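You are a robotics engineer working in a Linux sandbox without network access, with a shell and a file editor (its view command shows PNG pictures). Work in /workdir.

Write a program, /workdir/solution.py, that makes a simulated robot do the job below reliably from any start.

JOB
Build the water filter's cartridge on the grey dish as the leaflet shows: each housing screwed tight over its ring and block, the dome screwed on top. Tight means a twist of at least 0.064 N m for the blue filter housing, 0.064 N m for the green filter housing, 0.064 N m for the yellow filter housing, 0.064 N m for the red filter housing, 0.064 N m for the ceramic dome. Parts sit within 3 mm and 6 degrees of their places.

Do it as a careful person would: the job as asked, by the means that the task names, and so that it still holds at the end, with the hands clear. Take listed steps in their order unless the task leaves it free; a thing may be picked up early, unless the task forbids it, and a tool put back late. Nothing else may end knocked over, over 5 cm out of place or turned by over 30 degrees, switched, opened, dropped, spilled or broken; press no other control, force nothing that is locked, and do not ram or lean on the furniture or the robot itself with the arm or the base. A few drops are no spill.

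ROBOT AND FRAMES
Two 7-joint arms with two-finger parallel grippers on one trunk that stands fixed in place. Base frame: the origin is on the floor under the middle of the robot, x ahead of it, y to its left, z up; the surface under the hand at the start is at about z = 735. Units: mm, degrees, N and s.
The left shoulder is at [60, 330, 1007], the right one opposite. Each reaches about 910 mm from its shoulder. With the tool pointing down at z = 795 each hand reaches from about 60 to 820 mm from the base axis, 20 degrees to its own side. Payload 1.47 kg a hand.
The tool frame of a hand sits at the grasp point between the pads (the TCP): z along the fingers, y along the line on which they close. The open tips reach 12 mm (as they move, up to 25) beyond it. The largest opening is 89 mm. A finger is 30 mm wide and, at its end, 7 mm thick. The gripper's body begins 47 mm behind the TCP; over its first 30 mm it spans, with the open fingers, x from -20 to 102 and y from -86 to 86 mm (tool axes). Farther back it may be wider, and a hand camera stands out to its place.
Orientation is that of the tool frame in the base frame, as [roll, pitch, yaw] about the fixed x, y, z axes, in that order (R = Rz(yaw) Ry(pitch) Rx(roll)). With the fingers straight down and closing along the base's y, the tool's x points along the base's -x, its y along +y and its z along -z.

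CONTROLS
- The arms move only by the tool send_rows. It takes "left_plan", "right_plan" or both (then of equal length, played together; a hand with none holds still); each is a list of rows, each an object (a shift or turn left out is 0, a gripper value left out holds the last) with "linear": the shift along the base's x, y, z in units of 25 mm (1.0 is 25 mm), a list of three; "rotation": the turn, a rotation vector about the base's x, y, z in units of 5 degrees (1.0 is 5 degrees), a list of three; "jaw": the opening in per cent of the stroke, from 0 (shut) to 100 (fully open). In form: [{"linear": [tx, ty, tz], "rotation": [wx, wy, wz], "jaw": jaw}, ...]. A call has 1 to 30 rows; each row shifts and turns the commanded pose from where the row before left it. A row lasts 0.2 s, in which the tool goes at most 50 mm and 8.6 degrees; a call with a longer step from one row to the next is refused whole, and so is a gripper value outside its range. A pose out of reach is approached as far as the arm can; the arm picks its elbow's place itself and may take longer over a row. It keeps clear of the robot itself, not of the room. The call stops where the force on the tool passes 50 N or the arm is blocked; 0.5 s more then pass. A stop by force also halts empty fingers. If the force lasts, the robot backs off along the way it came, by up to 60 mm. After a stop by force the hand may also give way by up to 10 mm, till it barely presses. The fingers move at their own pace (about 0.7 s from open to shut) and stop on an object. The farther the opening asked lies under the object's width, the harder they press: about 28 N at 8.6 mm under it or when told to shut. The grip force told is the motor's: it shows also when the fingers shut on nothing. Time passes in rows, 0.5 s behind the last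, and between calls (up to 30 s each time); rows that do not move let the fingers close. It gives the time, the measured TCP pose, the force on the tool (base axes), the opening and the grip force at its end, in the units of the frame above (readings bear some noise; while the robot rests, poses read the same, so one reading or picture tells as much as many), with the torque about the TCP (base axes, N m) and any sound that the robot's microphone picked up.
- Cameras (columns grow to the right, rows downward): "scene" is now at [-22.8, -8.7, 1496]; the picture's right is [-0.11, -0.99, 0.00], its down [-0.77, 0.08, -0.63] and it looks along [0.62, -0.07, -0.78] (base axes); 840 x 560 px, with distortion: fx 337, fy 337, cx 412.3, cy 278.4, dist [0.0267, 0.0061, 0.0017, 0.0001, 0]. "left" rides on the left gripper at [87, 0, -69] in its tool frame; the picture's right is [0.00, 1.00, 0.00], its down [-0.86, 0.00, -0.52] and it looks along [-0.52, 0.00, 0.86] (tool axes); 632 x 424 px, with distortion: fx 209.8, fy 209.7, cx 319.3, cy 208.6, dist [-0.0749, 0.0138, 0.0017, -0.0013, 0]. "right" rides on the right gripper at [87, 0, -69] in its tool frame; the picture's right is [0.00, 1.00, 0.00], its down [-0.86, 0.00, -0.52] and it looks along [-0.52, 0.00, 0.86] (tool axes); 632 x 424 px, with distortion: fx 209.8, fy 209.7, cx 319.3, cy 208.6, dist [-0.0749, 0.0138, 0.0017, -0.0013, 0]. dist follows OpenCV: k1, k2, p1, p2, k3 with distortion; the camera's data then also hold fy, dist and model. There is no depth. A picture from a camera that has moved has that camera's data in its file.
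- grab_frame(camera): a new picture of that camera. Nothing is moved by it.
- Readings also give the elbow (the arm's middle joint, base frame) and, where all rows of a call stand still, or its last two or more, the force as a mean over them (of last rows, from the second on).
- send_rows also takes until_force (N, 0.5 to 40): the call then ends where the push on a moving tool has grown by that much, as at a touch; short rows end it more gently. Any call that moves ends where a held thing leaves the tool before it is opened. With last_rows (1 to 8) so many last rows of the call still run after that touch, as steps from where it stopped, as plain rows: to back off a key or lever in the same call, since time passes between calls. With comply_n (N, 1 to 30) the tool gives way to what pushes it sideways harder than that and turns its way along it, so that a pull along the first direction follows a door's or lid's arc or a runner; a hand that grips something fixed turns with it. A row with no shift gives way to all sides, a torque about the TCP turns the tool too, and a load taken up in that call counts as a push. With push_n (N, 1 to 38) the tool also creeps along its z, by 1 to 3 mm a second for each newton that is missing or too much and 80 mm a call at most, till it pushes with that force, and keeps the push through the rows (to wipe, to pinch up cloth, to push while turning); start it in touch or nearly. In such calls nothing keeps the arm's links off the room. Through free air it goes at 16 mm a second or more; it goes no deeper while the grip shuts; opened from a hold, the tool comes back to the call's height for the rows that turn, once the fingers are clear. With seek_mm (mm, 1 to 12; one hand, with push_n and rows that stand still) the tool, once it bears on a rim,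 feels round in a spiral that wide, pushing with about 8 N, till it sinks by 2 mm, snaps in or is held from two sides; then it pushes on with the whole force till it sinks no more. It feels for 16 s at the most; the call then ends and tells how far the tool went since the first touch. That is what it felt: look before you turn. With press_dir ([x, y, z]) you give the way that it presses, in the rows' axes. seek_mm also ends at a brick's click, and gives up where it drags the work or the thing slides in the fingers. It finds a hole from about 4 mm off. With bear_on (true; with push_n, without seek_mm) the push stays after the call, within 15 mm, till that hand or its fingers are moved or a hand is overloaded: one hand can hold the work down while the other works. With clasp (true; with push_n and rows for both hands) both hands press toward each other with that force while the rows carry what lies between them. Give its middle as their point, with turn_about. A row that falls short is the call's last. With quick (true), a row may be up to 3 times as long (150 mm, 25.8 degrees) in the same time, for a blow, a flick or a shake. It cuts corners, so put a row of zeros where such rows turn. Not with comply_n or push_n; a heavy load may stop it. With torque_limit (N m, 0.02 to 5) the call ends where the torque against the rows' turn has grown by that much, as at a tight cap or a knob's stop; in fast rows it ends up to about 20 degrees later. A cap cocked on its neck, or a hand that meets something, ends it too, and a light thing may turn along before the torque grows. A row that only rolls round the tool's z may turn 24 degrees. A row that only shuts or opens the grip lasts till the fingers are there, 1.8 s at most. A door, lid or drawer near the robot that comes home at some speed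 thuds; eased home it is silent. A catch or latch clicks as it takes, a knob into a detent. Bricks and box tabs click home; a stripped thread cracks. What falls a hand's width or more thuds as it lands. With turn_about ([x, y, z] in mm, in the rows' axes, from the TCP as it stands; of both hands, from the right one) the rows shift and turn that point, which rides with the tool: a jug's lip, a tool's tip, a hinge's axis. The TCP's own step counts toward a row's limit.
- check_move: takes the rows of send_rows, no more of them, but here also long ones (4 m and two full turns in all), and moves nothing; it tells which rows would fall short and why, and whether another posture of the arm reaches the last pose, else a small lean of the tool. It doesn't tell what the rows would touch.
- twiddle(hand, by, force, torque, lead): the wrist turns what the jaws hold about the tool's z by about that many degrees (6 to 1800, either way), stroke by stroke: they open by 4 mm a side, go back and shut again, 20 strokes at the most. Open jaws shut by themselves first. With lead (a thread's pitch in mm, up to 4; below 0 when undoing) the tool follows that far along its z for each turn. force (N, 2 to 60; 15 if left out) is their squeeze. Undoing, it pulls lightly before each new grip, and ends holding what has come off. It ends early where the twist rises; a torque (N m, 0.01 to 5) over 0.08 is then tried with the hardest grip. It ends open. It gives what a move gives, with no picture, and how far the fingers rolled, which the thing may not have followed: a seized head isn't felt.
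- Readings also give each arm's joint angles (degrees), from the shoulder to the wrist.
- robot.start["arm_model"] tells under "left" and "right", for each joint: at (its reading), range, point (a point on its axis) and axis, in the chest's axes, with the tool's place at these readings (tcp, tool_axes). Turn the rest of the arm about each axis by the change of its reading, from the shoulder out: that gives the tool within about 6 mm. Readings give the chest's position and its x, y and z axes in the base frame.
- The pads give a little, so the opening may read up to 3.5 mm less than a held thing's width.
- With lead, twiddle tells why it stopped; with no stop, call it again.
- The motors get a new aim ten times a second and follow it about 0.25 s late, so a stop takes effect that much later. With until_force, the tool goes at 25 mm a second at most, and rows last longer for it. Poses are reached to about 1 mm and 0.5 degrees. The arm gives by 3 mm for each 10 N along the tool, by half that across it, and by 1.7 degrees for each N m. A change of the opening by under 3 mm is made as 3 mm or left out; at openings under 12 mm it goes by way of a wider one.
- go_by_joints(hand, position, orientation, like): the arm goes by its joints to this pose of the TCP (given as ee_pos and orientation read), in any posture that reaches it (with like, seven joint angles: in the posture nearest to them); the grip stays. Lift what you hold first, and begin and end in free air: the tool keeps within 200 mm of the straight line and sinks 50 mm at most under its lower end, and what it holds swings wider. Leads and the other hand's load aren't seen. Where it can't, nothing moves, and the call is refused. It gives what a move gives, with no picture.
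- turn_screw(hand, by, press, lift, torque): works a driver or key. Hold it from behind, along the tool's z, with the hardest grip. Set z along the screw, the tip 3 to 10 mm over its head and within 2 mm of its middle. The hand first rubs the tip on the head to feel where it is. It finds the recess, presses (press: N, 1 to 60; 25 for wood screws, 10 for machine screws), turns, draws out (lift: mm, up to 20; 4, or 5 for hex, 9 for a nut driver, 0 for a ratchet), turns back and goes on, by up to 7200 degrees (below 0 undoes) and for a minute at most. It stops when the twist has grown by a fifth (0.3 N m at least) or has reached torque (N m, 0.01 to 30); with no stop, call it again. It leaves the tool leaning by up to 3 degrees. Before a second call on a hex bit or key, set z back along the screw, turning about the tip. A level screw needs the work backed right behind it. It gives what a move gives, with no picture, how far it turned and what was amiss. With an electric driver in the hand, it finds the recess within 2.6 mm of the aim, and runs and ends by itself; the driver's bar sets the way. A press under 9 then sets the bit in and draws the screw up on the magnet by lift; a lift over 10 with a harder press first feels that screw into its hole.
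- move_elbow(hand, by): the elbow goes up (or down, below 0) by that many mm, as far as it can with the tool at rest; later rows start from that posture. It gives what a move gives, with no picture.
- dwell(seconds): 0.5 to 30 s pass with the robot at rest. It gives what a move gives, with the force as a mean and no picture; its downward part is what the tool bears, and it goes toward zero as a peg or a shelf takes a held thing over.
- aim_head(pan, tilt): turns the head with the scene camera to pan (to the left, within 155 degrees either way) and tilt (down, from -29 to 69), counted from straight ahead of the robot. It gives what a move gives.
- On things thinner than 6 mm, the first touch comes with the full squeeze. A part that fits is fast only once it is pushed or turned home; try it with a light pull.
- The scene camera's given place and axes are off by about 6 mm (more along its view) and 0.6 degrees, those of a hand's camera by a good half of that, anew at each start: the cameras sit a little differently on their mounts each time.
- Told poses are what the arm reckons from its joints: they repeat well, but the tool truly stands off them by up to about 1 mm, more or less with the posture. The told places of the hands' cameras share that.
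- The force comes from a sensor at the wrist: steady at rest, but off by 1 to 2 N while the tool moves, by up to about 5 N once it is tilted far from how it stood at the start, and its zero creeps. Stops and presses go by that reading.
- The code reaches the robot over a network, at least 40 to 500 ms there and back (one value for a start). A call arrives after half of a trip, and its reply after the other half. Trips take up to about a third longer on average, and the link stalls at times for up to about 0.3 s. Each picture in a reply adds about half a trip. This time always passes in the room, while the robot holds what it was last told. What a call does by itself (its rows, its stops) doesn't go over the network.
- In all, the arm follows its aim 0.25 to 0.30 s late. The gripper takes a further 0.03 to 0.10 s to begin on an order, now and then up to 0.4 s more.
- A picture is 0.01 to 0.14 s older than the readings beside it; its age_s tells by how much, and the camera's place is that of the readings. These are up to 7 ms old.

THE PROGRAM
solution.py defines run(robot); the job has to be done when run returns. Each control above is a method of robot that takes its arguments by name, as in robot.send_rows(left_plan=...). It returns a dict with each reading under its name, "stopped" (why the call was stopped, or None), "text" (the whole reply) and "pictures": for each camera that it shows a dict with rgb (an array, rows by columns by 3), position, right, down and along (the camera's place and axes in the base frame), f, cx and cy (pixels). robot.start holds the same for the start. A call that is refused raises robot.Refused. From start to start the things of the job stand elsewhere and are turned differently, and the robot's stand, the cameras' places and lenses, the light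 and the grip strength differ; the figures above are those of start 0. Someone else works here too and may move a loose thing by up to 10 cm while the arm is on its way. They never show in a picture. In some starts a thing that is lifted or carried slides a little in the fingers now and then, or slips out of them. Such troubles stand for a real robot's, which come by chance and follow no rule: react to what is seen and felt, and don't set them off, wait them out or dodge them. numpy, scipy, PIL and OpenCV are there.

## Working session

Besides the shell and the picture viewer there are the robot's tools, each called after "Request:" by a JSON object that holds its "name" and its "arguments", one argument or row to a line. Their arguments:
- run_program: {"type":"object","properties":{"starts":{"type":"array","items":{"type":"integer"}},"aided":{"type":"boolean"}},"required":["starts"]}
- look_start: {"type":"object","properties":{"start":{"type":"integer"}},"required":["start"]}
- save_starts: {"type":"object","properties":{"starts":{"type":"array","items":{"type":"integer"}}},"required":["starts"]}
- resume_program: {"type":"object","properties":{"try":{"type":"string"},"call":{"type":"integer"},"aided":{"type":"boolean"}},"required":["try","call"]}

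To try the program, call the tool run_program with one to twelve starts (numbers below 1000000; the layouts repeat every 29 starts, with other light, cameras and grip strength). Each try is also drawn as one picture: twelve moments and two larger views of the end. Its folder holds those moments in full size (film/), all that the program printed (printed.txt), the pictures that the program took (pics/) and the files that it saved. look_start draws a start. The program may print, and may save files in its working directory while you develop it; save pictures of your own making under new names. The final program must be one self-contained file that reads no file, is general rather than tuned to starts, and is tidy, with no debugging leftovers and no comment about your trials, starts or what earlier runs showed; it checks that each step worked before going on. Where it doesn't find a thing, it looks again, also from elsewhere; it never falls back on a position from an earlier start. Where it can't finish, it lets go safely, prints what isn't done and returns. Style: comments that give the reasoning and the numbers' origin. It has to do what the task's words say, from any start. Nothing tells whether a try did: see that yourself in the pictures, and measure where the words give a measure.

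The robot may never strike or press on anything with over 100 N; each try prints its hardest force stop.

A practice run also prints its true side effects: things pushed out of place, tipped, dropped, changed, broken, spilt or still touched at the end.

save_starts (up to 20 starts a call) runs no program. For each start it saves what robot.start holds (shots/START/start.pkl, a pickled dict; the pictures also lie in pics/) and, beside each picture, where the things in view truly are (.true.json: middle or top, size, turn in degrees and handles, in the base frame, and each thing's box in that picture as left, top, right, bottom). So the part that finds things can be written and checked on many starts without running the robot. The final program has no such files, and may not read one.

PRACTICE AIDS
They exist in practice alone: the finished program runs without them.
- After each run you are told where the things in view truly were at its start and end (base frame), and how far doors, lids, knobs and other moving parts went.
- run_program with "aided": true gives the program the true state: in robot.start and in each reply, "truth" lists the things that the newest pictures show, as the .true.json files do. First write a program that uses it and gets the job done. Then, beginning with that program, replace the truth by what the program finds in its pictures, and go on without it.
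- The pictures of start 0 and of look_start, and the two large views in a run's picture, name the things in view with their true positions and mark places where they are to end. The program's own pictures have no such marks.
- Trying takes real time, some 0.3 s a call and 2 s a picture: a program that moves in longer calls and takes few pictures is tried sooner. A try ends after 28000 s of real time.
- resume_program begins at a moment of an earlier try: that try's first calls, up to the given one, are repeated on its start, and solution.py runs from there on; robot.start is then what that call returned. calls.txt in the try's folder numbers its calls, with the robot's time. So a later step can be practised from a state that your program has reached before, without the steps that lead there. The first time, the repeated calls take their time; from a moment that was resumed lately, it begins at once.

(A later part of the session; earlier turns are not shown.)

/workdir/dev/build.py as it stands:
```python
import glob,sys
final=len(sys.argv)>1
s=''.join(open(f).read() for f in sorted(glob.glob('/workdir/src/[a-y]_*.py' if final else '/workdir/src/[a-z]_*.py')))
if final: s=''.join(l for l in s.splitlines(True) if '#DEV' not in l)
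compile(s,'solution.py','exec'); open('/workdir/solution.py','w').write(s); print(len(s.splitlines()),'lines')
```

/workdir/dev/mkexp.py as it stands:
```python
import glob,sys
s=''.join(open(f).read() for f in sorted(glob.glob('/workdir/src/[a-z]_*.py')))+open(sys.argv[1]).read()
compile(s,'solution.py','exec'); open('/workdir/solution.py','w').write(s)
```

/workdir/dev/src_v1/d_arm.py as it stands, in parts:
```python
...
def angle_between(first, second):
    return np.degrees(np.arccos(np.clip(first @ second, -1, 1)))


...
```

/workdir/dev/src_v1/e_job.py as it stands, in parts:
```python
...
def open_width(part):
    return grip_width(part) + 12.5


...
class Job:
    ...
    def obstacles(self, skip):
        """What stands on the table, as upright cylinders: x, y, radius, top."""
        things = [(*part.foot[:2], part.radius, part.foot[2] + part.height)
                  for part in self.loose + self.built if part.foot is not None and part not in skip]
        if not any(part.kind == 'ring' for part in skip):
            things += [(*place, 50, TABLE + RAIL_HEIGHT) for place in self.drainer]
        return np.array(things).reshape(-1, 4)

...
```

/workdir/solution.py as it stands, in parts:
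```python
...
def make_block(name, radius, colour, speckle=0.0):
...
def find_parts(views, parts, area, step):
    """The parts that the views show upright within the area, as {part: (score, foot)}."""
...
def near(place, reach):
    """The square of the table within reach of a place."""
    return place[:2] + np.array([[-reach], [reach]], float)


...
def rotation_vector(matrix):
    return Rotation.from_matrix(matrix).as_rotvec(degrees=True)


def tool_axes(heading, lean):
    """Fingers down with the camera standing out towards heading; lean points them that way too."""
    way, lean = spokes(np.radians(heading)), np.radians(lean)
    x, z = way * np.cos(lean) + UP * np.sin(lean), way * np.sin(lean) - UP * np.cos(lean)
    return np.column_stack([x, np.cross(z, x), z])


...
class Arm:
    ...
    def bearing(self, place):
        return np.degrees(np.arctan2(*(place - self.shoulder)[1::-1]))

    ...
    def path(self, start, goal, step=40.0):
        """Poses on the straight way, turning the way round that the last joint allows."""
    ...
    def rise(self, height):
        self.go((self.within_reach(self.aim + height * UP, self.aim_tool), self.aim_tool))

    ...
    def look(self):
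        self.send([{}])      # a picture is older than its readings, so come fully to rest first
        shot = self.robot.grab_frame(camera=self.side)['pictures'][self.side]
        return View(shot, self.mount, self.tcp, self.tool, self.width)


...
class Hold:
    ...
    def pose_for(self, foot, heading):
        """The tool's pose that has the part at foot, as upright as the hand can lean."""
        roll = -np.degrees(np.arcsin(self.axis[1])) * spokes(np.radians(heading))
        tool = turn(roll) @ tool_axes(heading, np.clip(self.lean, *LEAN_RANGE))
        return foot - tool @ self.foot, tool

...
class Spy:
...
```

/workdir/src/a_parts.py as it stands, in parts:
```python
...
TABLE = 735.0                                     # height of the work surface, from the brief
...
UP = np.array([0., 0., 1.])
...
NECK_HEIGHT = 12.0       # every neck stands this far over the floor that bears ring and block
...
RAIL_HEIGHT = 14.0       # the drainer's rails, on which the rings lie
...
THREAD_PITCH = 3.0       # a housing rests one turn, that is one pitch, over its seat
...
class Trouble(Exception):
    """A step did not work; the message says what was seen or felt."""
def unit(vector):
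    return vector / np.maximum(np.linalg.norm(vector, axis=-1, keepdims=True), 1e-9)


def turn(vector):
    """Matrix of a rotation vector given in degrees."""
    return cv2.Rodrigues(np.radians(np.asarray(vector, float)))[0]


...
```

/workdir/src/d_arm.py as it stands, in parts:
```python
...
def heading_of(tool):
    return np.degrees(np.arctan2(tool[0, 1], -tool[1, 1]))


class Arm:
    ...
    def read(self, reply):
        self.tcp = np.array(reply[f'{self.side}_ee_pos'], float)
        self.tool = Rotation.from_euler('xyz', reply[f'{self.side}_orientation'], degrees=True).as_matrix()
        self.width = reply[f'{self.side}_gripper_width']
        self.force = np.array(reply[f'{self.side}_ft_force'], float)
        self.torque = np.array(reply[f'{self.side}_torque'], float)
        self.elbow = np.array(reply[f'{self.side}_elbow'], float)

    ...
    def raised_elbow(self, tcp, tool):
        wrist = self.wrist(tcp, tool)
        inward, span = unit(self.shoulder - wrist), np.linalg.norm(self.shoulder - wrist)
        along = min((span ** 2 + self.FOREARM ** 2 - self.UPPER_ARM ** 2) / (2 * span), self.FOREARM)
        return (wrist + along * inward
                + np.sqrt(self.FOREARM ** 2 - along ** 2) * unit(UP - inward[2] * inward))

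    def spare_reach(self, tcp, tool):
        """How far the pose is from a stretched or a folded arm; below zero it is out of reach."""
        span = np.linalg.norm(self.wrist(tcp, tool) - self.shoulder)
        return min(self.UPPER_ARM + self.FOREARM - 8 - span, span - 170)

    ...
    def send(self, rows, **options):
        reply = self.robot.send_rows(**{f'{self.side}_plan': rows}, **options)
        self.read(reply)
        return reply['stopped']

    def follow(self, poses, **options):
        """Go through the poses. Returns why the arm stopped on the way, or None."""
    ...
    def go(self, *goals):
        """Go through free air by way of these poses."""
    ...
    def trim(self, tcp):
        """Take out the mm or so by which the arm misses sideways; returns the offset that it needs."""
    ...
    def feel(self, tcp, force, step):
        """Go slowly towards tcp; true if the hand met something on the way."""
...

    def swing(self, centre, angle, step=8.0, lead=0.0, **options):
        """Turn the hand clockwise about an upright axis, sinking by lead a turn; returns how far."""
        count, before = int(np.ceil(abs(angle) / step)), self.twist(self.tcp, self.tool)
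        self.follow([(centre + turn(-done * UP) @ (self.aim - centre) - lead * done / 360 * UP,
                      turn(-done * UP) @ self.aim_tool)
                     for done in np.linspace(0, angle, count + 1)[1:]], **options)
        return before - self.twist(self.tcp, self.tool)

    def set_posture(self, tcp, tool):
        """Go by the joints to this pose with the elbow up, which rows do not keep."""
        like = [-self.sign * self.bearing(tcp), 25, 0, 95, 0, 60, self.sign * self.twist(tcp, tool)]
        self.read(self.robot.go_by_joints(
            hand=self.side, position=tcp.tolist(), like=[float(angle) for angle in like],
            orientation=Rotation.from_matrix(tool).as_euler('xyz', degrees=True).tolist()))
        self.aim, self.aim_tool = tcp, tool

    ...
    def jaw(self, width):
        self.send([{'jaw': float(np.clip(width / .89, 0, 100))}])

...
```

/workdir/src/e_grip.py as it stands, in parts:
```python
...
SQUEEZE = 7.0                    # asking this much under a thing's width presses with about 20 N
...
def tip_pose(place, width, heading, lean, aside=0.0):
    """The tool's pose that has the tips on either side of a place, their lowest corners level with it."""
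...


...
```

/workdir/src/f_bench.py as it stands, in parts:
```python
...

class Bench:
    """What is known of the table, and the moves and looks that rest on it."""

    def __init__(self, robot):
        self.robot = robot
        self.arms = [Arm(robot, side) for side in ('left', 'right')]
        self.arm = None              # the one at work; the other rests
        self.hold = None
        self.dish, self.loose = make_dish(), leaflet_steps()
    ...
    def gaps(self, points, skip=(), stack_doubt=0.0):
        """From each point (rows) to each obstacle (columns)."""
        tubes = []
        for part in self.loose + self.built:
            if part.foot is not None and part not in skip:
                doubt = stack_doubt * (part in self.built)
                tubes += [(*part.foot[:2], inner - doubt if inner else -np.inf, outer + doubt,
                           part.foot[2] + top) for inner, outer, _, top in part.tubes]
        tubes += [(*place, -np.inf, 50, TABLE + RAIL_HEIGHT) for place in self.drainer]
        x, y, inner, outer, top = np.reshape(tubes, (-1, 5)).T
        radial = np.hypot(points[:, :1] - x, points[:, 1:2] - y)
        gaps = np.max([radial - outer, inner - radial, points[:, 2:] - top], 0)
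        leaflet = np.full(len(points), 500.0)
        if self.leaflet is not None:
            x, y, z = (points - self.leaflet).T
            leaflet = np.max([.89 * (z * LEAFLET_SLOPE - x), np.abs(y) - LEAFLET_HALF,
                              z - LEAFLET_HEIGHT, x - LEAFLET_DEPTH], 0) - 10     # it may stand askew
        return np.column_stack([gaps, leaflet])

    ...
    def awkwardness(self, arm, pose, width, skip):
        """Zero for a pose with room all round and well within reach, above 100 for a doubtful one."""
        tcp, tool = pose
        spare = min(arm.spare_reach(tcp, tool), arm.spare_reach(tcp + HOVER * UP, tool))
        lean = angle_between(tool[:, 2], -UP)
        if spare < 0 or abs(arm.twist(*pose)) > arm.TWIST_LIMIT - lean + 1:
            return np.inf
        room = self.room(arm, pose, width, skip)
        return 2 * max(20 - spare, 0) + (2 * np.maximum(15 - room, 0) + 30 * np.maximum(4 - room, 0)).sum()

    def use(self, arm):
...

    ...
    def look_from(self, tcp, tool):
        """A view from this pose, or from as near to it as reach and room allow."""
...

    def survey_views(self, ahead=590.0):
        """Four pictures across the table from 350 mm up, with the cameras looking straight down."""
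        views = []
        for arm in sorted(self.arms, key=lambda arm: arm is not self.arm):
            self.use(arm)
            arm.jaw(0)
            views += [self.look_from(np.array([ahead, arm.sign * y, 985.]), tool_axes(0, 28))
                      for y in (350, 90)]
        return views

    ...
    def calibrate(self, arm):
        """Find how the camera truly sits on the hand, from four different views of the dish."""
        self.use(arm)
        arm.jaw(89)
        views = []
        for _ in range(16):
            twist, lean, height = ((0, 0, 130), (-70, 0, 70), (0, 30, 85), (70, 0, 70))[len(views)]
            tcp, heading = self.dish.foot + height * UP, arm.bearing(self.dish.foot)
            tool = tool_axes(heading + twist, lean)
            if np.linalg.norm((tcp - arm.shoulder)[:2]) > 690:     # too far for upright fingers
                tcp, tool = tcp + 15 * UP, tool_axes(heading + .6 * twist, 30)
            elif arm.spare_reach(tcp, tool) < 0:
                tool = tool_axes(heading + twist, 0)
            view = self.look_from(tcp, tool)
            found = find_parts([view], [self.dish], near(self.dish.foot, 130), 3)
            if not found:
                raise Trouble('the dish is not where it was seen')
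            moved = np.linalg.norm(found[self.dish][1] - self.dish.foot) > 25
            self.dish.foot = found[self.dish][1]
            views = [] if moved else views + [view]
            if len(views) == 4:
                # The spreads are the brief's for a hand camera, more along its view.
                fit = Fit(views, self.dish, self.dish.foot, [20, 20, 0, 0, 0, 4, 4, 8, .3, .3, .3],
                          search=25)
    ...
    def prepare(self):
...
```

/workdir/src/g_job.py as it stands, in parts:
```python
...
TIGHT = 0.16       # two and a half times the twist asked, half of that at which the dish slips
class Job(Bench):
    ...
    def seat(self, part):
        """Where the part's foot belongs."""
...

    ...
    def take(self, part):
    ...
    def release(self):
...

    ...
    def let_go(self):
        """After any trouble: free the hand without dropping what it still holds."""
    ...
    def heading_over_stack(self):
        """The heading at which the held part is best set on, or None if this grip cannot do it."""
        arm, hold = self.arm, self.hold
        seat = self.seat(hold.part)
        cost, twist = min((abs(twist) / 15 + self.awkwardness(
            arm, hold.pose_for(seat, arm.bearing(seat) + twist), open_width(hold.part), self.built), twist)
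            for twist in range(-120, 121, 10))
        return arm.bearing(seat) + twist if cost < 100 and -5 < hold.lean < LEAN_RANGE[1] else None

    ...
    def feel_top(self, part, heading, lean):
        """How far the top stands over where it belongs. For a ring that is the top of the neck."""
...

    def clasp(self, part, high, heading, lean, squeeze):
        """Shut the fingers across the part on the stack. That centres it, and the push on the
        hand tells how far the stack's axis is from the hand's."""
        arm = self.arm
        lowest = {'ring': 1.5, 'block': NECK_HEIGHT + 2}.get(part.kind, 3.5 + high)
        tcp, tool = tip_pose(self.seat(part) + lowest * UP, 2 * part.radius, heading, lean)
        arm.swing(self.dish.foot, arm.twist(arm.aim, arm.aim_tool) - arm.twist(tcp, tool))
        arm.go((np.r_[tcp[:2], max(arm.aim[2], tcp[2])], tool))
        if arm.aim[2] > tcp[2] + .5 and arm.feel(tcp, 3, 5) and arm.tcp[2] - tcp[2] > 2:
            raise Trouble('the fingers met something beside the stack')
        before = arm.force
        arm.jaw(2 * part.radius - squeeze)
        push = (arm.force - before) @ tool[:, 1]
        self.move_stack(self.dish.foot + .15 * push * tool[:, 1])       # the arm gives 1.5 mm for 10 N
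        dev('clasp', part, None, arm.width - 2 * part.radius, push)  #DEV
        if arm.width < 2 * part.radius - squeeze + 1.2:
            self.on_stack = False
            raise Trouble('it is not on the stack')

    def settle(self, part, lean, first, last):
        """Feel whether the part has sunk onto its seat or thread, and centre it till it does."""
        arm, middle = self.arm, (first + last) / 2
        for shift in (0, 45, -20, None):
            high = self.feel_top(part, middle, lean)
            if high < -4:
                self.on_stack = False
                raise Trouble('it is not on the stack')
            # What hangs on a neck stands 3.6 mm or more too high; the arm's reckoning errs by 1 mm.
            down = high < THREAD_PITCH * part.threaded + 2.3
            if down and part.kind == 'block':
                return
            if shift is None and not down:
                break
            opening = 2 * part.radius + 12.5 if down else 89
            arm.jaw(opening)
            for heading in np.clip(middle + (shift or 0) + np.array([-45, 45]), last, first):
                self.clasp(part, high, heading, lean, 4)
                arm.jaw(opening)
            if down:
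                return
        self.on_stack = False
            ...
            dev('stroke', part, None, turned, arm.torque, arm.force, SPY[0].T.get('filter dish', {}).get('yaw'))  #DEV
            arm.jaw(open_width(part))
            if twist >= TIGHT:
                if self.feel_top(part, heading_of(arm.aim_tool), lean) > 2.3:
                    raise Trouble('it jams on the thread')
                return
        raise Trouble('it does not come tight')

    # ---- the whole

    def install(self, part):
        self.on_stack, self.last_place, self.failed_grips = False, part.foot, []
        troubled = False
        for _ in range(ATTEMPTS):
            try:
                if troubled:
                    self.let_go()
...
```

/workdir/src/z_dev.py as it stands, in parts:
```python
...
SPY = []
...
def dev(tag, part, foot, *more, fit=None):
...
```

```bash
cd /workdir; python3 - <<'EOF'
def sub(f,a,b):
    s=open(f).read(); assert s.count(a)==1,(f,a,s.count(a)); open(f,'w').write(s.replace(a,b))
f='src/d_arm.py'
sub(f,'''    def spare_reach(''','''    def bend(self, tcp, tool):
        """Degrees from the posture with upright upper arm and straight wrist, in which the arm
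        cannot keep to a line. The joints' axes stand 10 and 12.7 degrees off the links' lines."""
        wrist, elbow = self.wrist(tcp, tool), self.raised_elbow(tcp, tool)
        hinge = unit(np.cross(UP, wrist - self.shoulder))
        return np.hypot(angle_between(turn(-10 * hinge) @ unit(elbow - self.shoulder), UP),
                        angle_between(turn(12.7 * hinge) @ unit(wrist - elbow), tool[:, 2]))

    def spare_reach(''')
s=open(f).read(); i=s.index('    def swing('); j=s.index('    def set_posture(')
s=s[:i]+'''    def swing(self, centre, angle):
        """Turn the empty hand clockwise about an upright axis."""
        stopped = self.follow([(centre + turn(-done * UP) @ (self.aim - centre), turn(-done * UP) @ self.aim_tool)
                               for done in np.linspace(0, angle, int(abs(angle) / 8) + 2)[1:]])
        if stopped:
            raise Trouble(f'the {self.side} arm was stopped: {stopped}')

    def wind(self, centre, angle, **options):
        """Turn what is gripped clockwise about an upright axis; returns how far. The hand presses
        down lightly to follow the thread, and gives way sideways so as not to drag the stack."""
        count, before = int(np.ceil(angle / 4)), self.twist(self.tcp, self.tool)
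        self.send([{'rotation': [0, 0, -angle / count / 5]}] * count, comply_n=1, push_n=4,
                  press_dir=[0, 0, -1], turn_about=((centre - self.tcp) * [1, 1, 0]).tolist(), **options)
        self.aim, self.aim_tool = self.tcp, self.tool
        return before - self.twist(self.tcp, self.tool)

'''+s[j:]
open(f,'w').write(s)
f='src/f_bench.py'
sub(f,'''        tubes += [(*place, -np.inf, 50, TABLE + RAIL_HEIGHT) for place in self.drainer]
''','''        if not any(part.kind == 'ring' for part in skip):
            tubes += [(*place, -np.inf, 50, TABLE + RAIL_HEIGHT) for place in self.drainer]
''')
sub(f,'''        return 2 * max(20 - spare, 0) + (2 * np.maximum(15 - room, 0) + 30 * np.maximum(4 - room, 0)).sum()
''','''        return (2 * max(20 - spare, 0) + 2 * max(35 - arm.bend(*pose), 0)
                + (2 * np.maximum(15 - room, 0) + 30 * np.maximum(4 - room, 0)).sum())
''')
sub(f,"(0, 30, 85)","(40, 30, 85)")
f='src/g_job.py'
sub(f,'''        cost, twist = min((abs(twist) / 15 + self''','''        now = arm.twist(arm.tcp, arm.tool)
        cost, twist = min((abs(twist - now) / 15 + self''')
s=open(f).read(); i=s.index('    def clasp('); j=s.index('    # ---- the whole')
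s=s[:i]+'''    def clasp(self, part, high, heading, lean, squeeze):
        """Shut the fingers across the part on the stack, which centres it along their line."""
        arm = self.arm
        lowest = {'ring': 1.5, 'block': NECK_HEIGHT + 2}.get(part.kind, 3.5 + high)
        tcp, tool = tip_pose(self.seat(part) + lowest * UP, 2 * part.radius, heading, lean)
        arm.swing(self.dish.foot, arm.twist(arm.aim, arm.aim_tool) - arm.twist(tcp, tool))
        arm.go((np.r_[tcp[:2], max(arm.aim[2], tcp[2])], tool))
        if arm.aim[2] > tcp[2] + 1 and arm.feel(tcp, 3, 5) and arm.tcp[2] - tcp[2] > 2:
            raise Trouble('the fingers met something beside the stack')
        arm.trim(tcp)
        arm.jaw(2 * part.radius - squeeze)
        dev('clasp', part, None, arm.width - 2 * part.radius, arm.force)  #DEV
        if arm.width < 2 * part.radius - squeeze + 1.2:
            self.on_stack = False
            raise Trouble('it is not on the stack')

    def settle(self, part, lean, first, last):
        """Feel whether the part has sunk onto its seat or thread, and centre it till it does."""
        arm, middle = self.arm, (first + last) / 2
        for shifts in ((45, -45), (90, 0), (-70, 20), ()):
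            high = self.feel_top(part, middle, lean)
            if high < -4:
                self.on_stack = False
                raise Trouble('it is not on the stack')
            # What hangs on a neck stands 3.6 mm or more too high; the arm's reckoning errs by 1 mm.
            down = high < THREAD_PITCH * part.threaded + 2.3
            if not down or part.kind == 'ring':      # a seated ring is felt only by its width
                for heading in np.clip(middle + np.array(shifts), last, first):
                    arm.jaw(2 * part.radius + 12.5 if down else 89)
                    self.clasp(part, high, heading, lean, 4)
                self.release()
            if down:
                return
        self.on_stack = False
        if part.kind != 'ring':
            part.foot, part.axis = self.seat(part) + high * UP, UP
        raise Trouble(f'it stays {high:.0f} mm too high')

    def stroke(self, angle, idle):
        """Turn the gripped part by up to this angle, or till it is tight; returns how far."""
        arm, done, small_steps = self.arm, 0.0, 0
        while done < angle - 3 and arm.torque[2] - idle < TIGHT:
            if small_steps:          # the twist rises steeply at the end, and a stop comes late
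                done += max(arm.wind(self.dish.foot, 2.5), 1)
                small_steps = 3 if arm.torque[2] - idle > .035 else small_steps - 1
            else:
                asked = min(angle - done, 110)
                turned = arm.wind(self.dish.foot, asked, torque_limit=.06)
                done += turned
                small_steps = 3 if turned < asked - 1 or abs(arm.torque[2] - idle) > .035 else 0
        return done

    def screw(self, part, lean, first, last):
        """Turn the part clockwise, stroke by stroke, till the twist is there and it is right down."""
        arm, turned = self.arm, 0.0
        arm.jaw(open_width(part))
        while turned < 800:          # one turn takes it home
            idle = arm.torque[2]     # the sensor's zero creeps
            self.clasp(part, THREAD_PITCH * max(1 - turned / 360, 0), first, lean, SQUEEZE)
            turned += self.stroke(first - last, idle)
            twist = arm.torque[2] - idle
            dev('stroke', part, None, turned, twist, arm.force, SPY[0].T.get('filter dish', {}).get('yaw'))  #DEV
            arm.jaw(open_width(part))
            if twist >= TIGHT:
                if self.feel_top(part, heading_of(arm.aim_tool), lean) > 2.3:
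                    raise Trouble('it jams on the thread')
                return
        raise Trouble('it does not come tight')

'''+s[j:]
open(f,'w').write(s)
EOF
cat > dev/sub.py <<'EOF'
def sub(f,a,b):
    f='/workdir/src/'+f; s=open(f).read(); assert s.count(a)==1,(f,a,s.count(a)); open(f,'w').write(s.replace(a,b))
def between(f,a,b,new):
    f='/workdir/src/'+f; s=open(f).read(); i=s.index(a); j=s.index(b,i) if b else len(s); open(f,'w').write(s[:i]+new+s[j:])
EOF
python3 dev/build.py
```

```text
1315 lines
```

Request:
{"name": "run_program", "arguments": {
  "starts": [9,14,21,25],
  "aided": true
}}

```text
start 9: the program ran to its end; ended at 1002 s after 607 calls; force stops 0; side effects: none; picture: runs/028_start9/film.png
truly, at the start (base frame, mm): filter dish middle [680.0, 132.0, 749.0], turned -178.0 degrees; blue sealing ring middle [767.0, -184.0, 751.0], turned -92.0 degrees; mineral stone block middle [535.0, -252.0, 747.0], turned 37.0 degrees; green sealing ring middle [773.0, -9.0, 751.0], turned -92.0 degrees; coral sand block middle [398.0, -61.0, 747.0], turned -95.0 degrees; yellow sealing ring middle [765.0, -269.0, 751.0], turned -92.0 degrees; carbon block middle [480.0, -13.0, 747.0], turned -100.0 degrees; red sealing ring middle [770.0, -94.0, 751.0], turned -92.0 degrees; resin block middle [776.0, -375.0, 747.0], turned 66.0 degrees; blue filter housing middle [554.0, 218.0, 754.0], turned -98.0 degrees; green filter housing middle [591.0, -12.0, 754.0], turned 94.0 degrees; yellow filter housing middle [570.0, 331.0, 754.0], turned -75.0 degrees; red filter housing middle [681.0, 318.0, 754.0], turned 123.0 degrees; ceramic dome middle [680.0, -131.0, 756.0], turned -9.0 degrees
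truly, at the end (base frame, mm): filter dish middle [679.0, 132.0, 749.0], turned -179.0 degrees; blue sealing ring middle [680.0, 132.0, 753.0], turned -65.0 degrees; mineral stone block middle [679.0, 132.0, 763.0], turned 32.0 degrees; green sealing ring middle [678.0, 132.0, 785.0], turned -88.0 degrees; coral sand block middle [678.0, 132.0, 795.0], turned -63.0 degrees; yellow sealing ring middle [679.0, 131.0, 816.0], turned -53.0 degrees; carbon block middle [678.0, 132.0, 826.0], turned -78.0 degrees; red sealing ring middle [679.0, 132.0, 847.0], turned -73.0 degrees; resin block middle [679.0, 131.0, 857.0], turned 140.0 degrees; blue filter housing middle [679.0, 132.0, 775.0], turned -113.0 degrees; green filter housing middle [679.0, 132.0, 806.0], turned 105.0 degrees; yellow filter housing middle [679.0, 132.0, 838.0], turned -94.0 degrees; red filter housing middle [679.0, 132.0, 869.0], turned 105.0 degrees; ceramic dome middle [679.0, 132.0, 897.0], turned 17.0 degrees

start 14: the program ran to its end; ended at 1020 s after 620 calls; force stops 0; side effects: none; picture: runs/028_start14/film.png
truly, at the start (base frame, mm): filter dish middle [552.0, 67.0, 749.0], turned -64.0 degrees; blue sealing ring middle [729.0, -155.0, 751.0], turned -90.0 degrees; mineral stone block middle [529.0, -266.0, 747.0], turned 53.0 degrees; green sealing ring middle [729.0, 20.0, 751.0], turned -90.0 degrees; coral sand block middle [580.0, -132.0, 747.0], turned 137.0 degrees; yellow sealing ring middle [729.0, -240.0, 751.0], turned -90.0 degrees; carbon block middle [599.0, -247.0, 747.0], turned -96.0 degrees; red sealing ring middle [729.0, -65.0, 751.0], turned -90.0 degrees; resin block middle [384.0, -87.0, 747.0], turned 96.0 degrees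; blue filter housing middle [727.0, 229.0, 754.0], turned 151.0 degrees; green filter housing middle [572.0, 327.0, 754.0], turned -45.0 degrees; yellow filter housing middle [432.0, 324.0, 754.0], turned -158.0 degrees; red filter housing middle [667.0, 507.0, 754.0], turned 102.0 degrees; ceramic dome middle [855.0, -195.0, 756.0], turned 99.0 degrees; jug collar middle [414.0, -945.0, 744.0], turned -98.0 degrees
truly, at the end (base frame, mm): filter dish middle [552.0, 67.0, 749.0], turned -65.0 degrees; blue sealing ring middle [552.0, 67.0, 753.0], turned -70.0 degrees; mineral stone block middle [552.0, 67.0, 763.0], turned 81.0 degrees; green sealing ring middle [553.0, 67.0, 785.0], turned -66.0 degrees; coral sand block middle [553.0, 67.0, 795.0], turned 156.0 degrees; yellow sealing ring middle [552.0, 68.0, 816.0], turned -91.0 degrees; carbon block middle [552.0, 67.0, 826.0], turned -67.0 degrees; red sealing ring middle [552.0, 67.0, 847.0], turned -85.0 degrees; resin block middle [552.0, 67.0, 857.0], turned 118.0 degrees; blue filter housing middle [552.0, 67.0, 775.0], turned 132.0 degrees; green filter housing middle [552.0, 67.0, 806.0], turned -74.0 degrees; yellow filter housing middle [552.0, 67.0, 838.0], turned 174.0 degrees; red filter housing middle [552.0, 67.0, 869.0], turned 54.0 degrees; ceramic dome middle [552.0, 67.0, 897.0], turned 158.0 degrees

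start 21: the program ran to its end; ended at 1188 s after 622 calls; force stops 0; side effects: none; picture: runs/028_start21/film.png
truly, at the start (base frame, mm): filter dish middle [595.0, 56.0, 749.0], turned -96.0 degrees; blue sealing ring middle [729.0, -155.0, 751.0], turned -90.0 degrees; mineral stone block middle [427.0, -75.0, 747.0], turned 56.0 degrees; green sealing ring middle [729.0, 20.0, 751.0], turned -90.0 degrees; coral sand block middle [476.0, 7.0, 747.0], turned 77.0 degrees; yellow sealing ring middle [729.0, -240.0, 751.0], turned -90.0 degrees; carbon block middle [865.0, -249.0, 747.0], turned -2.0 degrees; red sealing ring middle [729.0, -65.0, 751.0], turned -90.0 degrees; resin block middle [684.0, -322.0, 747.0], turned 56.0 degrees; blue filter housing middle [644.0, 382.0, 754.0], turned -166.0 degrees; green filter housing middle [557.0, 226.0, 754.0], turned -105.0 degrees; yellow filter housing middle [658.0, 242.0, 754.0], turned 142.0 degrees; red filter housing middle [422.0, 344.0, 754.0], turned 35.0 degrees; ceramic dome middle [411.0, 94.0, 756.0], turned -119.0 degrees
truly, at the end (base frame, mm): filter dish middle [607.0, -9.0, 749.0], turned -96.0 degrees; blue sealing ring middle [607.0, -9.0, 753.0], turned -88.0 degrees; mineral stone block middle [607.0, -9.0, 763.0], turned 56.0 degrees; green sealing ring middle [607.0, -9.0, 785.0], turned -100.0 degrees; coral sand block middle [607.0, -9.0, 795.0], turned 85.0 degrees; yellow sealing ring middle [607.0, -9.0, 816.0], turned -92.0 degrees; carbon block middle [607.0, -9.0, 826.0], turned 59.0 degrees; red sealing ring middle [607.0, -9.0, 847.0], turned -109.0 degrees; resin block middle [608.0, -9.0, 857.0], turned 86.0 degrees; blue filter housing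 middle [607.0, -9.0, 775.0], turned 162.0 degrees; green filter housing middle [607.0, -9.0, 806.0], turned -126.0 degrees; yellow filter housing middle [607.0, -9.0, 838.0], turned 120.0 degrees; red filter housing middle [607.0, -9.0, 869.0], turned -7.0 degrees; ceramic dome middle [607.0, -9.0, 897.0], turned -138.0 degrees

start 25: the program ran to its end; ended at 1044 s after 623 calls; force stops 0; side effects: none; picture: runs/028_start25/film.png
truly, at the start (base frame, mm): filter dish middle [674.0, 122.0, 749.0], turned 147.0 degrees; blue sealing ring middle [752.0, -260.0, 751.0], turned -90.0 degrees; mineral stone block middle [673.0, -202.0, 747.0], turned -96.0 degrees; green sealing ring middle [752.0, -85.0, 751.0], turned -90.0 degrees; coral sand block middle [494.0, -85.0, 747.0], turned -171.0 degrees; yellow sealing ring middle [752.0, -345.0, 751.0], turned -90.0 degrees; carbon block middle [589.0, -202.0, 747.0], turned 139.0 degrees; red sealing ring middle [752.0, -170.0, 751.0], turned -90.0 degrees; resin block middle [587.0, -82.0, 747.0], turned -57.0 degrees; blue filter housing middle [744.0, 304.0, 754.0], turned -172.0 degrees; green filter housing middle [483.0, 113.0, 754.0], turned -141.0 degrees; yellow filter housing middle [599.0, 304.0, 754.0], turned 73.0 degrees; red filter housing middle [658.0, -73.0, 754.0], turned 48.0 degrees; ceramic dome middle [600.0, -386.0, 756.0], turned -109.0 degrees
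truly, at the end (base frame, mm): filter dish middle [674.0, 122.0, 749.0], turned 146.0 degrees; blue sealing ring middle [674.0, 121.0, 753.0], turned -56.0 degrees; green sealing ring middle [673.0, 122.0, 785.0], turned -75.0 degrees; yellow sealing ring middle [673.0, 122.0, 816.0], turned -62.0 degrees; red sealing ring middle [674.0, 122.0, 847.0], turned -63.0 degrees; blue filter housing middle [674.0, 122.0, 775.0], turned 170.0 degrees; green filter housing middle [674.0, 122.0, 806.0], turned -130.0 degrees; yellow filter housing middle [674.0, 122.0, 838.0], turned 55.0 degrees; red filter housing middle [674.0, 122.0, 869.0], turned 59.0 degrees; ceramic dome middle [674.0, 122.0, 897.0], turned -42.0 degrees
```

```bash
cd /workdir; for r in runs/028_*; do echo $r; grep -E " top " $r/log.txt | awk '{printf "%s:%s ", substr($5,1,1), $NF}'; echo; grep -cE " seek " $r/log.txt; grep -E " stroke " $r/log.txt | sed -E 's/.*tilt [0-9]+ //' | awk '{printf "%d/%s ", $1,$2}'; echo; grep " stack " $r/log.txt | awk '{print $NF}' | sort -n | head -3 | xargs; grep -c elbow $r/log.txt; done; python3 dev/build.py final
```

```text
runs/028_start14
r:-0.08 b:0.01 h:3.06 h:0.16 r:0.29 b:-0.14 h:3.06 h:0.16 r:-0.21 b:-0.38 h:2.98 h:-0.22 r:-0.40 b:-0.20 h:2.71 h:-0.29 d:2.74 d:-0.36 
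0
220/0.01 361/0.62 219/0.01 363/0.25 219/0.01 363/0.19 219/0.01 359/0.21 219/0.00 361/0.43 
0.70 0.70 0.70
11
runs/028_start21
r:-0.58 b:-0.39 h:2.86 h:-0.24 r:-0.21 b:-0.24 h:2.86 h:-0.44 r:-0.81 b:-0.78 h:2.48 h:-0.62 r:-0.70 b:-1.00 h:2.41 h:-0.69 d:2.14 d:-0.86 
0
220/0.01 360/0.27 219/0.01 361/0.24 219/0.02 359/0.16 219/0.02 361/0.20 219/0.01 360/0.22 
0.68 0.68 0.69
9
runs/028_start25
r:0.42 b:0.41 h:3.16 h:0.36 r:0.49 b:0.26 h:3.16 h:0.36 r:0.29 b:0.32 h:3.18 h:0.08 r:-0.00 b:0.20 h:2.91 h:-0.19 d:3.04 d:0.24 
0
219/0.01 359/0.27 220/0.01 363/0.39 219/0.00 362/0.41 219/0.01 361/0.29 220/0.00 365/0.30 
0.72 0.74 0.74
7
runs/028_start9
r:0.12 b:0.41 h:3.26 h:0.36 r:0.09 b:0.36 h:2.76 h:0.16 r:-0.01 b:0.02 h:2.88 h:-0.02 r:-0.00 b:-0.10 h:2.91 h:-0.39 d:3.04 d:-0.06 
0
219/0.01 370/0.35 219/0.01 360/0.36 220/0.01 361/0.22 219/0.02 360/0.24 220/0.00 360/0.24 
0.72 0.72 0.72
4
1247 lines
```

Request:
{"name": "run_program", "arguments": {
  "starts": [1007]
}}

```text
start 1007: the program ran to its end; ended at 1116 s after 644 calls; force stops 0; side effects: none; picture: runs/029_start1007/film.png
truly, at the start (base frame, mm): filter dish middle [595.0, 56.0, 749.0], turned -96.0 degrees; blue sealing ring middle [729.0, -155.0, 751.0], turned -90.0 degrees; mineral stone block middle [427.0, -75.0, 747.0], turned 56.0 degrees; green sealing ring middle [729.0, 20.0, 751.0], turned -90.0 degrees; coral sand block middle [476.0, 7.0, 747.0], turned 77.0 degrees; yellow sealing ring middle [729.0, -240.0, 751.0], turned -90.0 degrees; carbon block middle [865.0, -249.0, 747.0], turned -2.0 degrees; red sealing ring middle [729.0, -65.0, 751.0], turned -90.0 degrees; resin block middle [684.0, -322.0, 747.0], turned 56.0 degrees; blue filter housing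 middle [644.0, 382.0, 754.0], turned -166.0 degrees; green filter housing middle [557.0, 226.0, 754.0], turned -105.0 degrees; yellow filter housing middle [658.0, 242.0, 754.0], turned 142.0 degrees; red filter housing middle [422.0, 344.0, 754.0], turned 35.0 degrees; ceramic dome middle [411.0, 94.0, 756.0], turned -119.0 degrees; jug collar middle [414.0, -945.0, 744.0], turned -98.0 degrees
truly, at the end (base frame, mm): filter dish middle [594.0, 56.0, 749.0], turned -96.0 degrees; blue sealing ring middle [594.0, 56.0, 753.0], turned -75.0 degrees; mineral stone block middle [594.0, 56.0, 763.0], turned 61.0 degrees; green sealing ring middle [594.0, 55.0, 785.0], turned -85.0 degrees; coral sand block middle [594.0, 56.0, 795.0], turned 72.0 degrees; yellow sealing ring middle [594.0, 56.0, 816.0], turned 137.0 degrees; carbon block middle [594.0, 57.0, 826.0], turned 54.0 degrees; red sealing ring middle [594.0, 56.0, 847.0], turned -79.0 degrees; resin block middle [594.0, 56.0, 857.0], turned 91.0 degrees; blue filter housing middle [594.0, 56.0, 775.0], turned 157.0 degrees; green filter housing middle [594.0, 56.0, 806.0], turned -122.0 degrees; yellow filter housing middle [594.0, 56.0, 838.0], turned 124.0 degrees; red filter housing middle [594.0, 56.0, 869.0], turned 8.0 degrees; ceramic dome middle [594.0, 56.0, 897.0], turned -133.0 degrees
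yellow sealing ring: the right arm was stopped: stopped in row 7 (right hand): the held thing left the tool; the commanded pose is now the measured one
```

```bash
cd /workdir; cp solution.py dev/solution_v2.py; python3 - <<'EOF'
exec(open('dev/sub.py').read())
sub('g_job.py',"done += max(arm.wind(self.dish.foot, 2.5), 1)","done += max(arm.wind(self.dish.foot, 1.5), 1)")
between('f_bench.py',"            twist, lean, height = ((0, 0, 130)","            found = find_parts([view], [self.dish], near(self.dish.foot, 130), 3)\n            if not found",
"            view = self.look_at(self.dish.foot, *VIEWPOINTS[len(views)])\n")
sub('f_bench.py',"    def survey_views(",'''    def look_at(self, place, twist, lean, height):
        arm = self.arm
        tcp, heading = place + height * UP, arm.bearing(place)
        tool = tool_axes(heading + twist, lean)
        if np.linalg.norm((tcp - arm.shoulder)[:2]) > 690:     # too far for upright fingers
            tcp, tool = tcp + 15 * UP, tool_axes(heading + .6 * twist, 30)
        elif arm.spare_reach(tcp, tool) < 0:
            tool = tool_axes(heading + twist, 0)
        return self.look_from(tcp, tool)

    def survey_views(''')
sub('f_bench.py',"class Bench:",'''VIEWPOINTS = ((0, 0, 130), (-70, 0, 70), (40, 30, 85), (70, 0, 70))      # twist, lean, height


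class Bench:''')
EOF
cat > dev/x4.py <<'EOF'

def run(robot):
    robot = Spy(robot); job = Job(robot); job.prepare()
    rng = np.random.default_rng(int(abs(job.dish.foot[0] * 100)))
    out = []
    order = list(job.loose)
    for i, part in enumerate(order):
        try:
            job.take(part)
            arm, hold = job.arm, job.hold
            h = job.heading_over_stack(); top = 763 + 31.35 * (i // 3) + (13 if part.threaded else 0)
            goal = hold.pose_for(np.r_[job.dish.foot[:2], top + 25], h)
            arm.rise(max(goal[0][2] - arm.aim[2] - 15, 0))
            poses = arm.path((arm.aim, arm.aim_tool), goal); k = rng.integers(len(poses))
            rows = []
            for j, (tcp, tool) in enumerate(poses[:k + 2]):
                rows.append({'linear': ((tcp - arm.aim) / 25).tolist(), 'rotation': (rotation_vector(tool @ arm.aim_tool.T) / 5).tolist()}); arm.aim, arm.aim_tool = tcp, tool
                if j == k: rows[-1]['jaw'] = min((arm.width + 10) / .89, 100)
            arm.send(rows); lost = hold.place(arm.tcp, arm.tool)[0]; job.hold = None; arm.aim, arm.aim_tool = arm.tcp, arm.tool
            arm.jaw(89); arm.rise(60); robot.grab_frame(camera='scene'); arm.look()
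            t = robot.T[part.name]; c = np.array(t['centre'])
            print(part.name[:12], 'fall', int(lost[2] - TABLE), 'ran', int(np.linalg.norm((c - lost)[:2])), 'z', t['foot_top_z'], 'tilt', t['tilt'], 'fromdish', int(np.linalg.norm((c - job.dish.foot)[:2])), file=robot.log)
            job.loose.remove(part)
            if c[2] > 730:
                place = np.r_[c[:2] + rng.uniform(-25, 25, 2), TABLE + 35]
                job.use(min(job.arms, key=lambda a: np.linalg.norm(place - a.shoulder))); job.arm.jaw(89)
                pics = []
                for vp in VIEWPOINTS:
                    job.look_at(place, *vp); pics.append(robot.pic)
                out.append((part.name, place, pics))
                ghost = make_block('ghost', 32, (0, 1, 0)); ghost.foot = np.r_[c[:2], t['foot_top_z'][1] - 25]; job.loose.append(ghost)
        except (Trouble, robot.Refused) as e:
            print(part.name, e, file=robot.log); job.let_go()
    pics = []
    for ahead in (590., 400.):
        n = robot.n; job.survey_views(ahead); pics.append((n, robot.n))
    pickle.dump((out, pics, {a.side: a.mount for a in job.arms}), open('drops.pkl', 'wb'))
EOF
python3 dev/mkexp.py dev/x4.py
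```

```text
(no output)
```

Request:
{"name": "run_program", "arguments": {
  "starts": [2,7,11,16],
  "aided": true
}}

```text
start 2: the program crashed; ended at 308 s after 168 calls; force stops 0; side effects: fc seal1 is still touched; picture: runs/030_start2/film.png
truly, at the start (base frame, mm): filter dish middle [583.0, 1.0, 749.0], turned -99.0 degrees; blue sealing ring middle [740.0, -216.0, 751.0], turned -91.0 degrees; mineral stone block middle [601.0, -312.0, 747.0], turned -172.0 degrees; green sealing ring middle [743.0, -41.0, 751.0], turned -91.0 degrees; coral sand block middle [475.0, -380.0, 747.0], turned -164.0 degrees; yellow sealing ring middle [738.0, -300.0, 751.0], turned -91.0 degrees; carbon block middle [393.0, -249.0, 747.0], turned 135.0 degrees; red sealing ring middle [742.0, -126.0, 751.0], turned -91.0 degrees; resin block middle [511.0, -155.0, 747.0], turned -49.0 degrees; blue filter housing middle [417.0, 38.0, 754.0], turned 87.0 degrees; green filter housing middle [446.0, 303.0, 754.0], turned -91.0 degrees; yellow filter housing middle [598.0, 271.0, 754.0], turned -146.0 degrees; red filter housing middle [708.0, 114.0, 754.0], turned -9.0 degrees; ceramic dome middle [611.0, -159.0, 756.0], turned 165.0 degrees; wooden drainer middle [741.0, -171.0, 742.0], turned -91.0 degrees; leaflet middle [895.0, 92.0, 868.0], turned -90.0 degrees
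truly, at the end (base frame, mm): filter dish middle [571.0, 77.0, 749.0], turned -98.0 degrees; blue sealing ring middle [621.0, -12.0, 737.0], turned -75.0 degrees; mineral stone block middle [590.0, -319.0, 747.0], turned -165.0 degrees; green sealing ring middle [742.0, -40.0, 807.0], turned -95.0 degrees; coral sand block middle [475.0, -380.0, 747.0], turned -164.0 degrees; yellow sealing ring middle [738.0, -300.0, 751.0], turned -91.0 degrees; carbon block middle [393.0, -249.0, 747.0], turned 135.0 degrees; red sealing ring middle [742.0, -125.0, 751.0], turned -91.0 degrees; resin block middle [511.0, -155.0, 747.0], turned -49.0 degrees; blue filter housing middle [549.0, 86.0, 777.0], turned 122.0 degrees; green filter housing middle [446.0, 303.0, 754.0], turned -91.0 degrees; yellow filter housing middle [598.0, 271.0, 754.0], turned -146.0 degrees; red filter housing middle [708.0, 114.0, 754.0], turned -9.0 degrees; ceramic dome middle [611.0, -159.0, 756.0], turned 165.0 degrees; wooden drainer middle [741.0, -170.0, 742.0], turned -91.0 degrees; leaflet middle [895.0, 92.0, 868.0], turned -90.0 degrees
AttributeError: 'NoneType' object has no attribute 'radians'

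The above exception was the direct cause of the following exception:

Traceback (most recent call last):
  File "solution.py", line 1333, in run
    goal = hold.pose_for(np.r_[job.dish.foot[:2], top + 25], h)
  File "solution.py", line 731, in pose_for
    roll = -np.degrees(np.arcsin(self.axis[1])) * spokes(np.radians(heading))
                                                         ~~~~~~~~~~^^^^^^^^^
TypeError: loop of ufunc does not support argument 0 of type NoneType which has no callable radians method

start 7: the program crashed; ended at 417 s after 256 calls; force stops 0; side effects: fc seal2 is still touched; picture: runs/030_start7/film.png
truly, at the start (base frame, mm): filter dish middle [570.0, 24.0, 749.0], turned -91.0 degrees; blue sealing ring middle [729.0, -160.0, 751.0], turned -92.0 degrees; mineral stone block middle [610.0, -177.0, 747.0], turned -157.0 degrees; green sealing ring middle [736.0, 15.0, 751.0], turned -92.0 degrees; coral sand block middle [484.0, -138.0, 747.0], turned 157.0 degrees; yellow sealing ring middle [726.0, -245.0, 751.0], turned -92.0 degrees; carbon block middle [789.0, -399.0, 747.0], turned -123.0 degrees; red sealing ring middle [733.0, -70.0, 751.0], turned -92.0 degrees; resin block middle [639.0, -93.0, 747.0], turned -22.0 degrees; blue filter housing middle [713.0, 297.0, 754.0], turned -58.0 degrees; green filter housing middle [554.0, 165.0, 754.0], turned -67.0 degrees; yellow filter housing middle [583.0, 428.0, 754.0], turned -2.0 degrees; red filter housing middle [624.0, 318.0, 754.0], turned 78.0 degrees; ceramic dome middle [712.0, 160.0, 756.0], turned -48.0 degrees; wooden drainer middle [731.0, -115.0, 742.0], turned -92.0 degrees
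truly, at the end (base frame, mm): filter dish middle [570.0, 24.0, 749.0], turned -91.0 degrees; blue sealing ring middle [706.0, -125.0, 748.0], turned -92.0 degrees; mineral stone block middle [590.0, -78.0, 747.0], turned -146.0 degrees; green sealing ring middle [708.0, 18.0, 747.0], turned -81.0 degrees; coral sand block middle [526.0, -70.0, 747.0], turned 167.0 degrees; yellow sealing ring middle [726.0, -245.0, 807.0], turned -93.0 degrees; carbon block middle [789.0, -399.0, 747.0], turned -123.0 degrees; red sealing ring middle [733.0, -70.0, 751.0], turned -92.0 degrees; resin block middle [639.0, -93.0, 747.0], turned -22.0 degrees; blue filter housing middle [613.0, 100.0, 766.0], turned -77.0 degrees; green filter housing middle [561.0, 53.0, 777.0], turned -66.0 degrees; yellow filter housing middle [583.0, 428.0, 754.0], turned -2.0 degrees; red filter housing middle [624.0, 318.0, 754.0], turned 78.0 degrees; ceramic dome middle [712.0, 160.0, 756.0], turned -48.0 degrees; wooden drainer middle [731.0, -115.0, 742.0], turned -92.0 degrees; leaflet middle [892.0, 65.0, 868.0], turned -88.0 degrees
AttributeError: 'NoneType' object has no attribute 'radians'

The above exception was the direct cause of the following exception:

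Traceback (most recent call last):
  File "solution.py", line 1333, in run
    goal = hold.pose_for(np.r_[job.dish.foot[:2], top + 25], h)
  File "solution.py", line 731, in pose_for
    roll = -np.degrees(np.arcsin(self.axis[1])) * spokes(np.radians(heading))
                                                         ~~~~~~~~~~^^^^^^^^^
TypeError: loop of ufunc does not support argument 0 of type NoneType which has no callable radians method

start 11: the program crashed; ended at 332 s after 190 calls; force stops 0; side effects: fc block1 is still touched; picture: runs/030_start11/film.png
truly, at the start (base frame, mm): filter dish middle [583.0, -38.0, 749.0], turned -94.0 degrees; blue sealing ring middle [719.0, -284.0, 751.0], turned -89.0 degrees; mineral stone block middle [528.0, -336.0, 747.0], turned -3.0 degrees; green sealing ring middle [715.0, -109.0, 751.0], turned -89.0 degrees; coral sand block middle [566.0, -439.0, 747.0], turned 88.0 degrees; yellow sealing ring middle [720.0, -369.0, 751.0], turned -89.0 degrees; carbon block middle [570.0, -211.0, 747.0], turned 33.0 degrees; red sealing ring middle [717.0, -194.0, 751.0], turned -89.0 degrees; resin block middle [409.0, -163.0, 747.0], turned -23.0 degrees; blue filter housing middle [442.0, 59.0, 754.0], turned -108.0 degrees; green filter housing middle [506.0, 369.0, 754.0], turned 15.0 degrees; yellow filter housing middle [511.0, 182.0, 754.0], turned 123.0 degrees; red filter housing middle [626.0, 221.0, 754.0], turned 165.0 degrees; ceramic dome middle [706.0, -10.0, 756.0], turned 68.0 degrees; wooden drainer middle [718.0, -239.0, 742.0], turned -89.0 degrees
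truly, at the end (base frame, mm): filter dish middle [583.0, -38.0, 749.0], turned -94.0 degrees; blue sealing ring middle [677.0, -216.0, 748.0], turned -89.0 degrees; mineral stone block middle [562.0, -147.0, 747.0], turned 13.0 degrees; green sealing ring middle [603.0, -47.0, 762.0], turned -81.0 degrees; coral sand block middle [566.0, -439.0, 803.0], turned 88.0 degrees; yellow sealing ring middle [720.0, -369.0, 751.0], turned -89.0 degrees; carbon block middle [570.0, -211.0, 747.0], turned 33.0 degrees; red sealing ring middle [717.0, -194.0, 751.0], turned -89.0 degrees; resin block middle [409.0, -163.0, 747.0], turned -23.0 degrees; blue filter housing middle [487.0, -9.0, 754.0], turned -85.0 degrees; green filter housing middle [506.0, 369.0, 754.0], turned 15.0 degrees; yellow filter housing middle [511.0, 182.0, 754.0], turned 123.0 degrees; red filter housing middle [626.0, 221.0, 754.0], turned 165.0 degrees; ceramic dome middle [706.0, -10.0, 756.0], turned 68.0 degrees; wooden drainer middle [718.0, -239.0, 742.0], turned -89.0 degrees
AttributeError: 'NoneType' object has no attribute 'radians'

The above exception was the direct cause of the following exception:

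Traceback (most recent call last):
  File "solution.py", line 1333, in run
    goal = hold.pose_for(np.r_[job.dish.foot[:2], top + 25], h)
  File "solution.py", line 731, in pose_for
    roll = -np.degrees(np.arcsin(self.axis[1])) * spokes(np.radians(heading))
                                                         ~~~~~~~~~~^^^^^^^^^
TypeError: loop of ufunc does not support argument 0 of type NoneType which has no callable radians method

start 16: the program crashed; ended at 555 s after 379 calls; force stops 0; side effects: fc housing3 is still touched; picture: runs/030_start16/film.png
truly, at the start (base frame, mm): filter dish middle [421.0, 12.0, 749.0], turned -166.0 degrees; blue sealing ring middle [723.0, -366.0, 751.0], turned -88.0 degrees; mineral stone block middle [582.0, -335.0, 747.0], turned -75.0 degrees; green sealing ring middle [716.0, -191.0, 751.0], turned -88.0 degrees; coral sand block middle [600.0, -476.0, 747.0], turned 84.0 degrees; yellow sealing ring middle [727.0, -451.0, 751.0], turned -88.0 degrees; carbon block middle [562.0, -219.0, 747.0], turned -3.0 degrees; red sealing ring middle [720.0, -276.0, 751.0], turned -88.0 degrees; resin block middle [733.0, -33.0, 747.0], turned 137.0 degrees; blue filter housing middle [785.0, 316.0, 754.0], turned 158.0 degrees; green filter housing middle [616.0, 244.0, 754.0], turned -51.0 degrees; yellow filter housing middle [726.0, 66.0, 754.0], turned -16.0 degrees; red filter housing middle [635.0, 63.0, 754.0], turned 112.0 degrees; ceramic dome middle [368.0, -245.0, 756.0], turned 63.0 degrees
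truly, at the end (base frame, mm): filter dish middle [421.0, 12.0, 749.0], turned -166.0 degrees; blue sealing ring middle [670.0, -303.0, 742.0], turned -102.0 degrees; mineral stone block middle [501.0, -156.0, 747.0], turned -56.0 degrees; green sealing ring middle [553.0, -71.0, 737.0], turned -87.0 degrees; coral sand block middle [416.0, -159.0, 747.0], turned 32.0 degrees; yellow sealing ring middle [560.0, -218.0, 737.0], turned -83.0 degrees; carbon block middle [559.0, -222.0, 749.0], turned 5.0 degrees; red sealing ring middle [506.0, -86.0, 740.0], turned -148.0 degrees; resin block middle [427.0, 13.0, 763.0], turned 15.0 degrees; blue filter housing middle [601.0, 150.0, 754.0], turned 172.0 degrees; green filter housing middle [513.0, -23.0, 754.0], turned -148.0 degrees; yellow filter housing middle [479.0, 23.0, 775.0], turned -53.0 degrees; red filter housing middle [635.0, 63.0, 809.0], turned 112.0 degrees; ceramic dome middle [368.0, -245.0, 756.0], turned 63.0 degrees; leaflet middle [886.0, -46.0, 868.0], turned -92.0 degrees; wooden drainer middle [722.0, -321.0, 742.0], turned -88.0 degrees
AttributeError: 'NoneType' object has no attribute 'radians'

The above exception was the direct cause of the following exception:

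Traceback (most recent call last):
  File "solution.py", line 1333, in run
    goal = hold.pose_for(np.r_[job.dish.foot[:2], top + 25], h)
  File "solution.py", line 731, in pose_for
    roll = -np.degrees(np.arcsin(self.axis[1])) * spokes(np.radians(heading))
                                                         ~~~~~~~~~~^^^^^^^^^
TypeError: loop of ufunc does not support argument 0 of type NoneType which has no callable radians method
```

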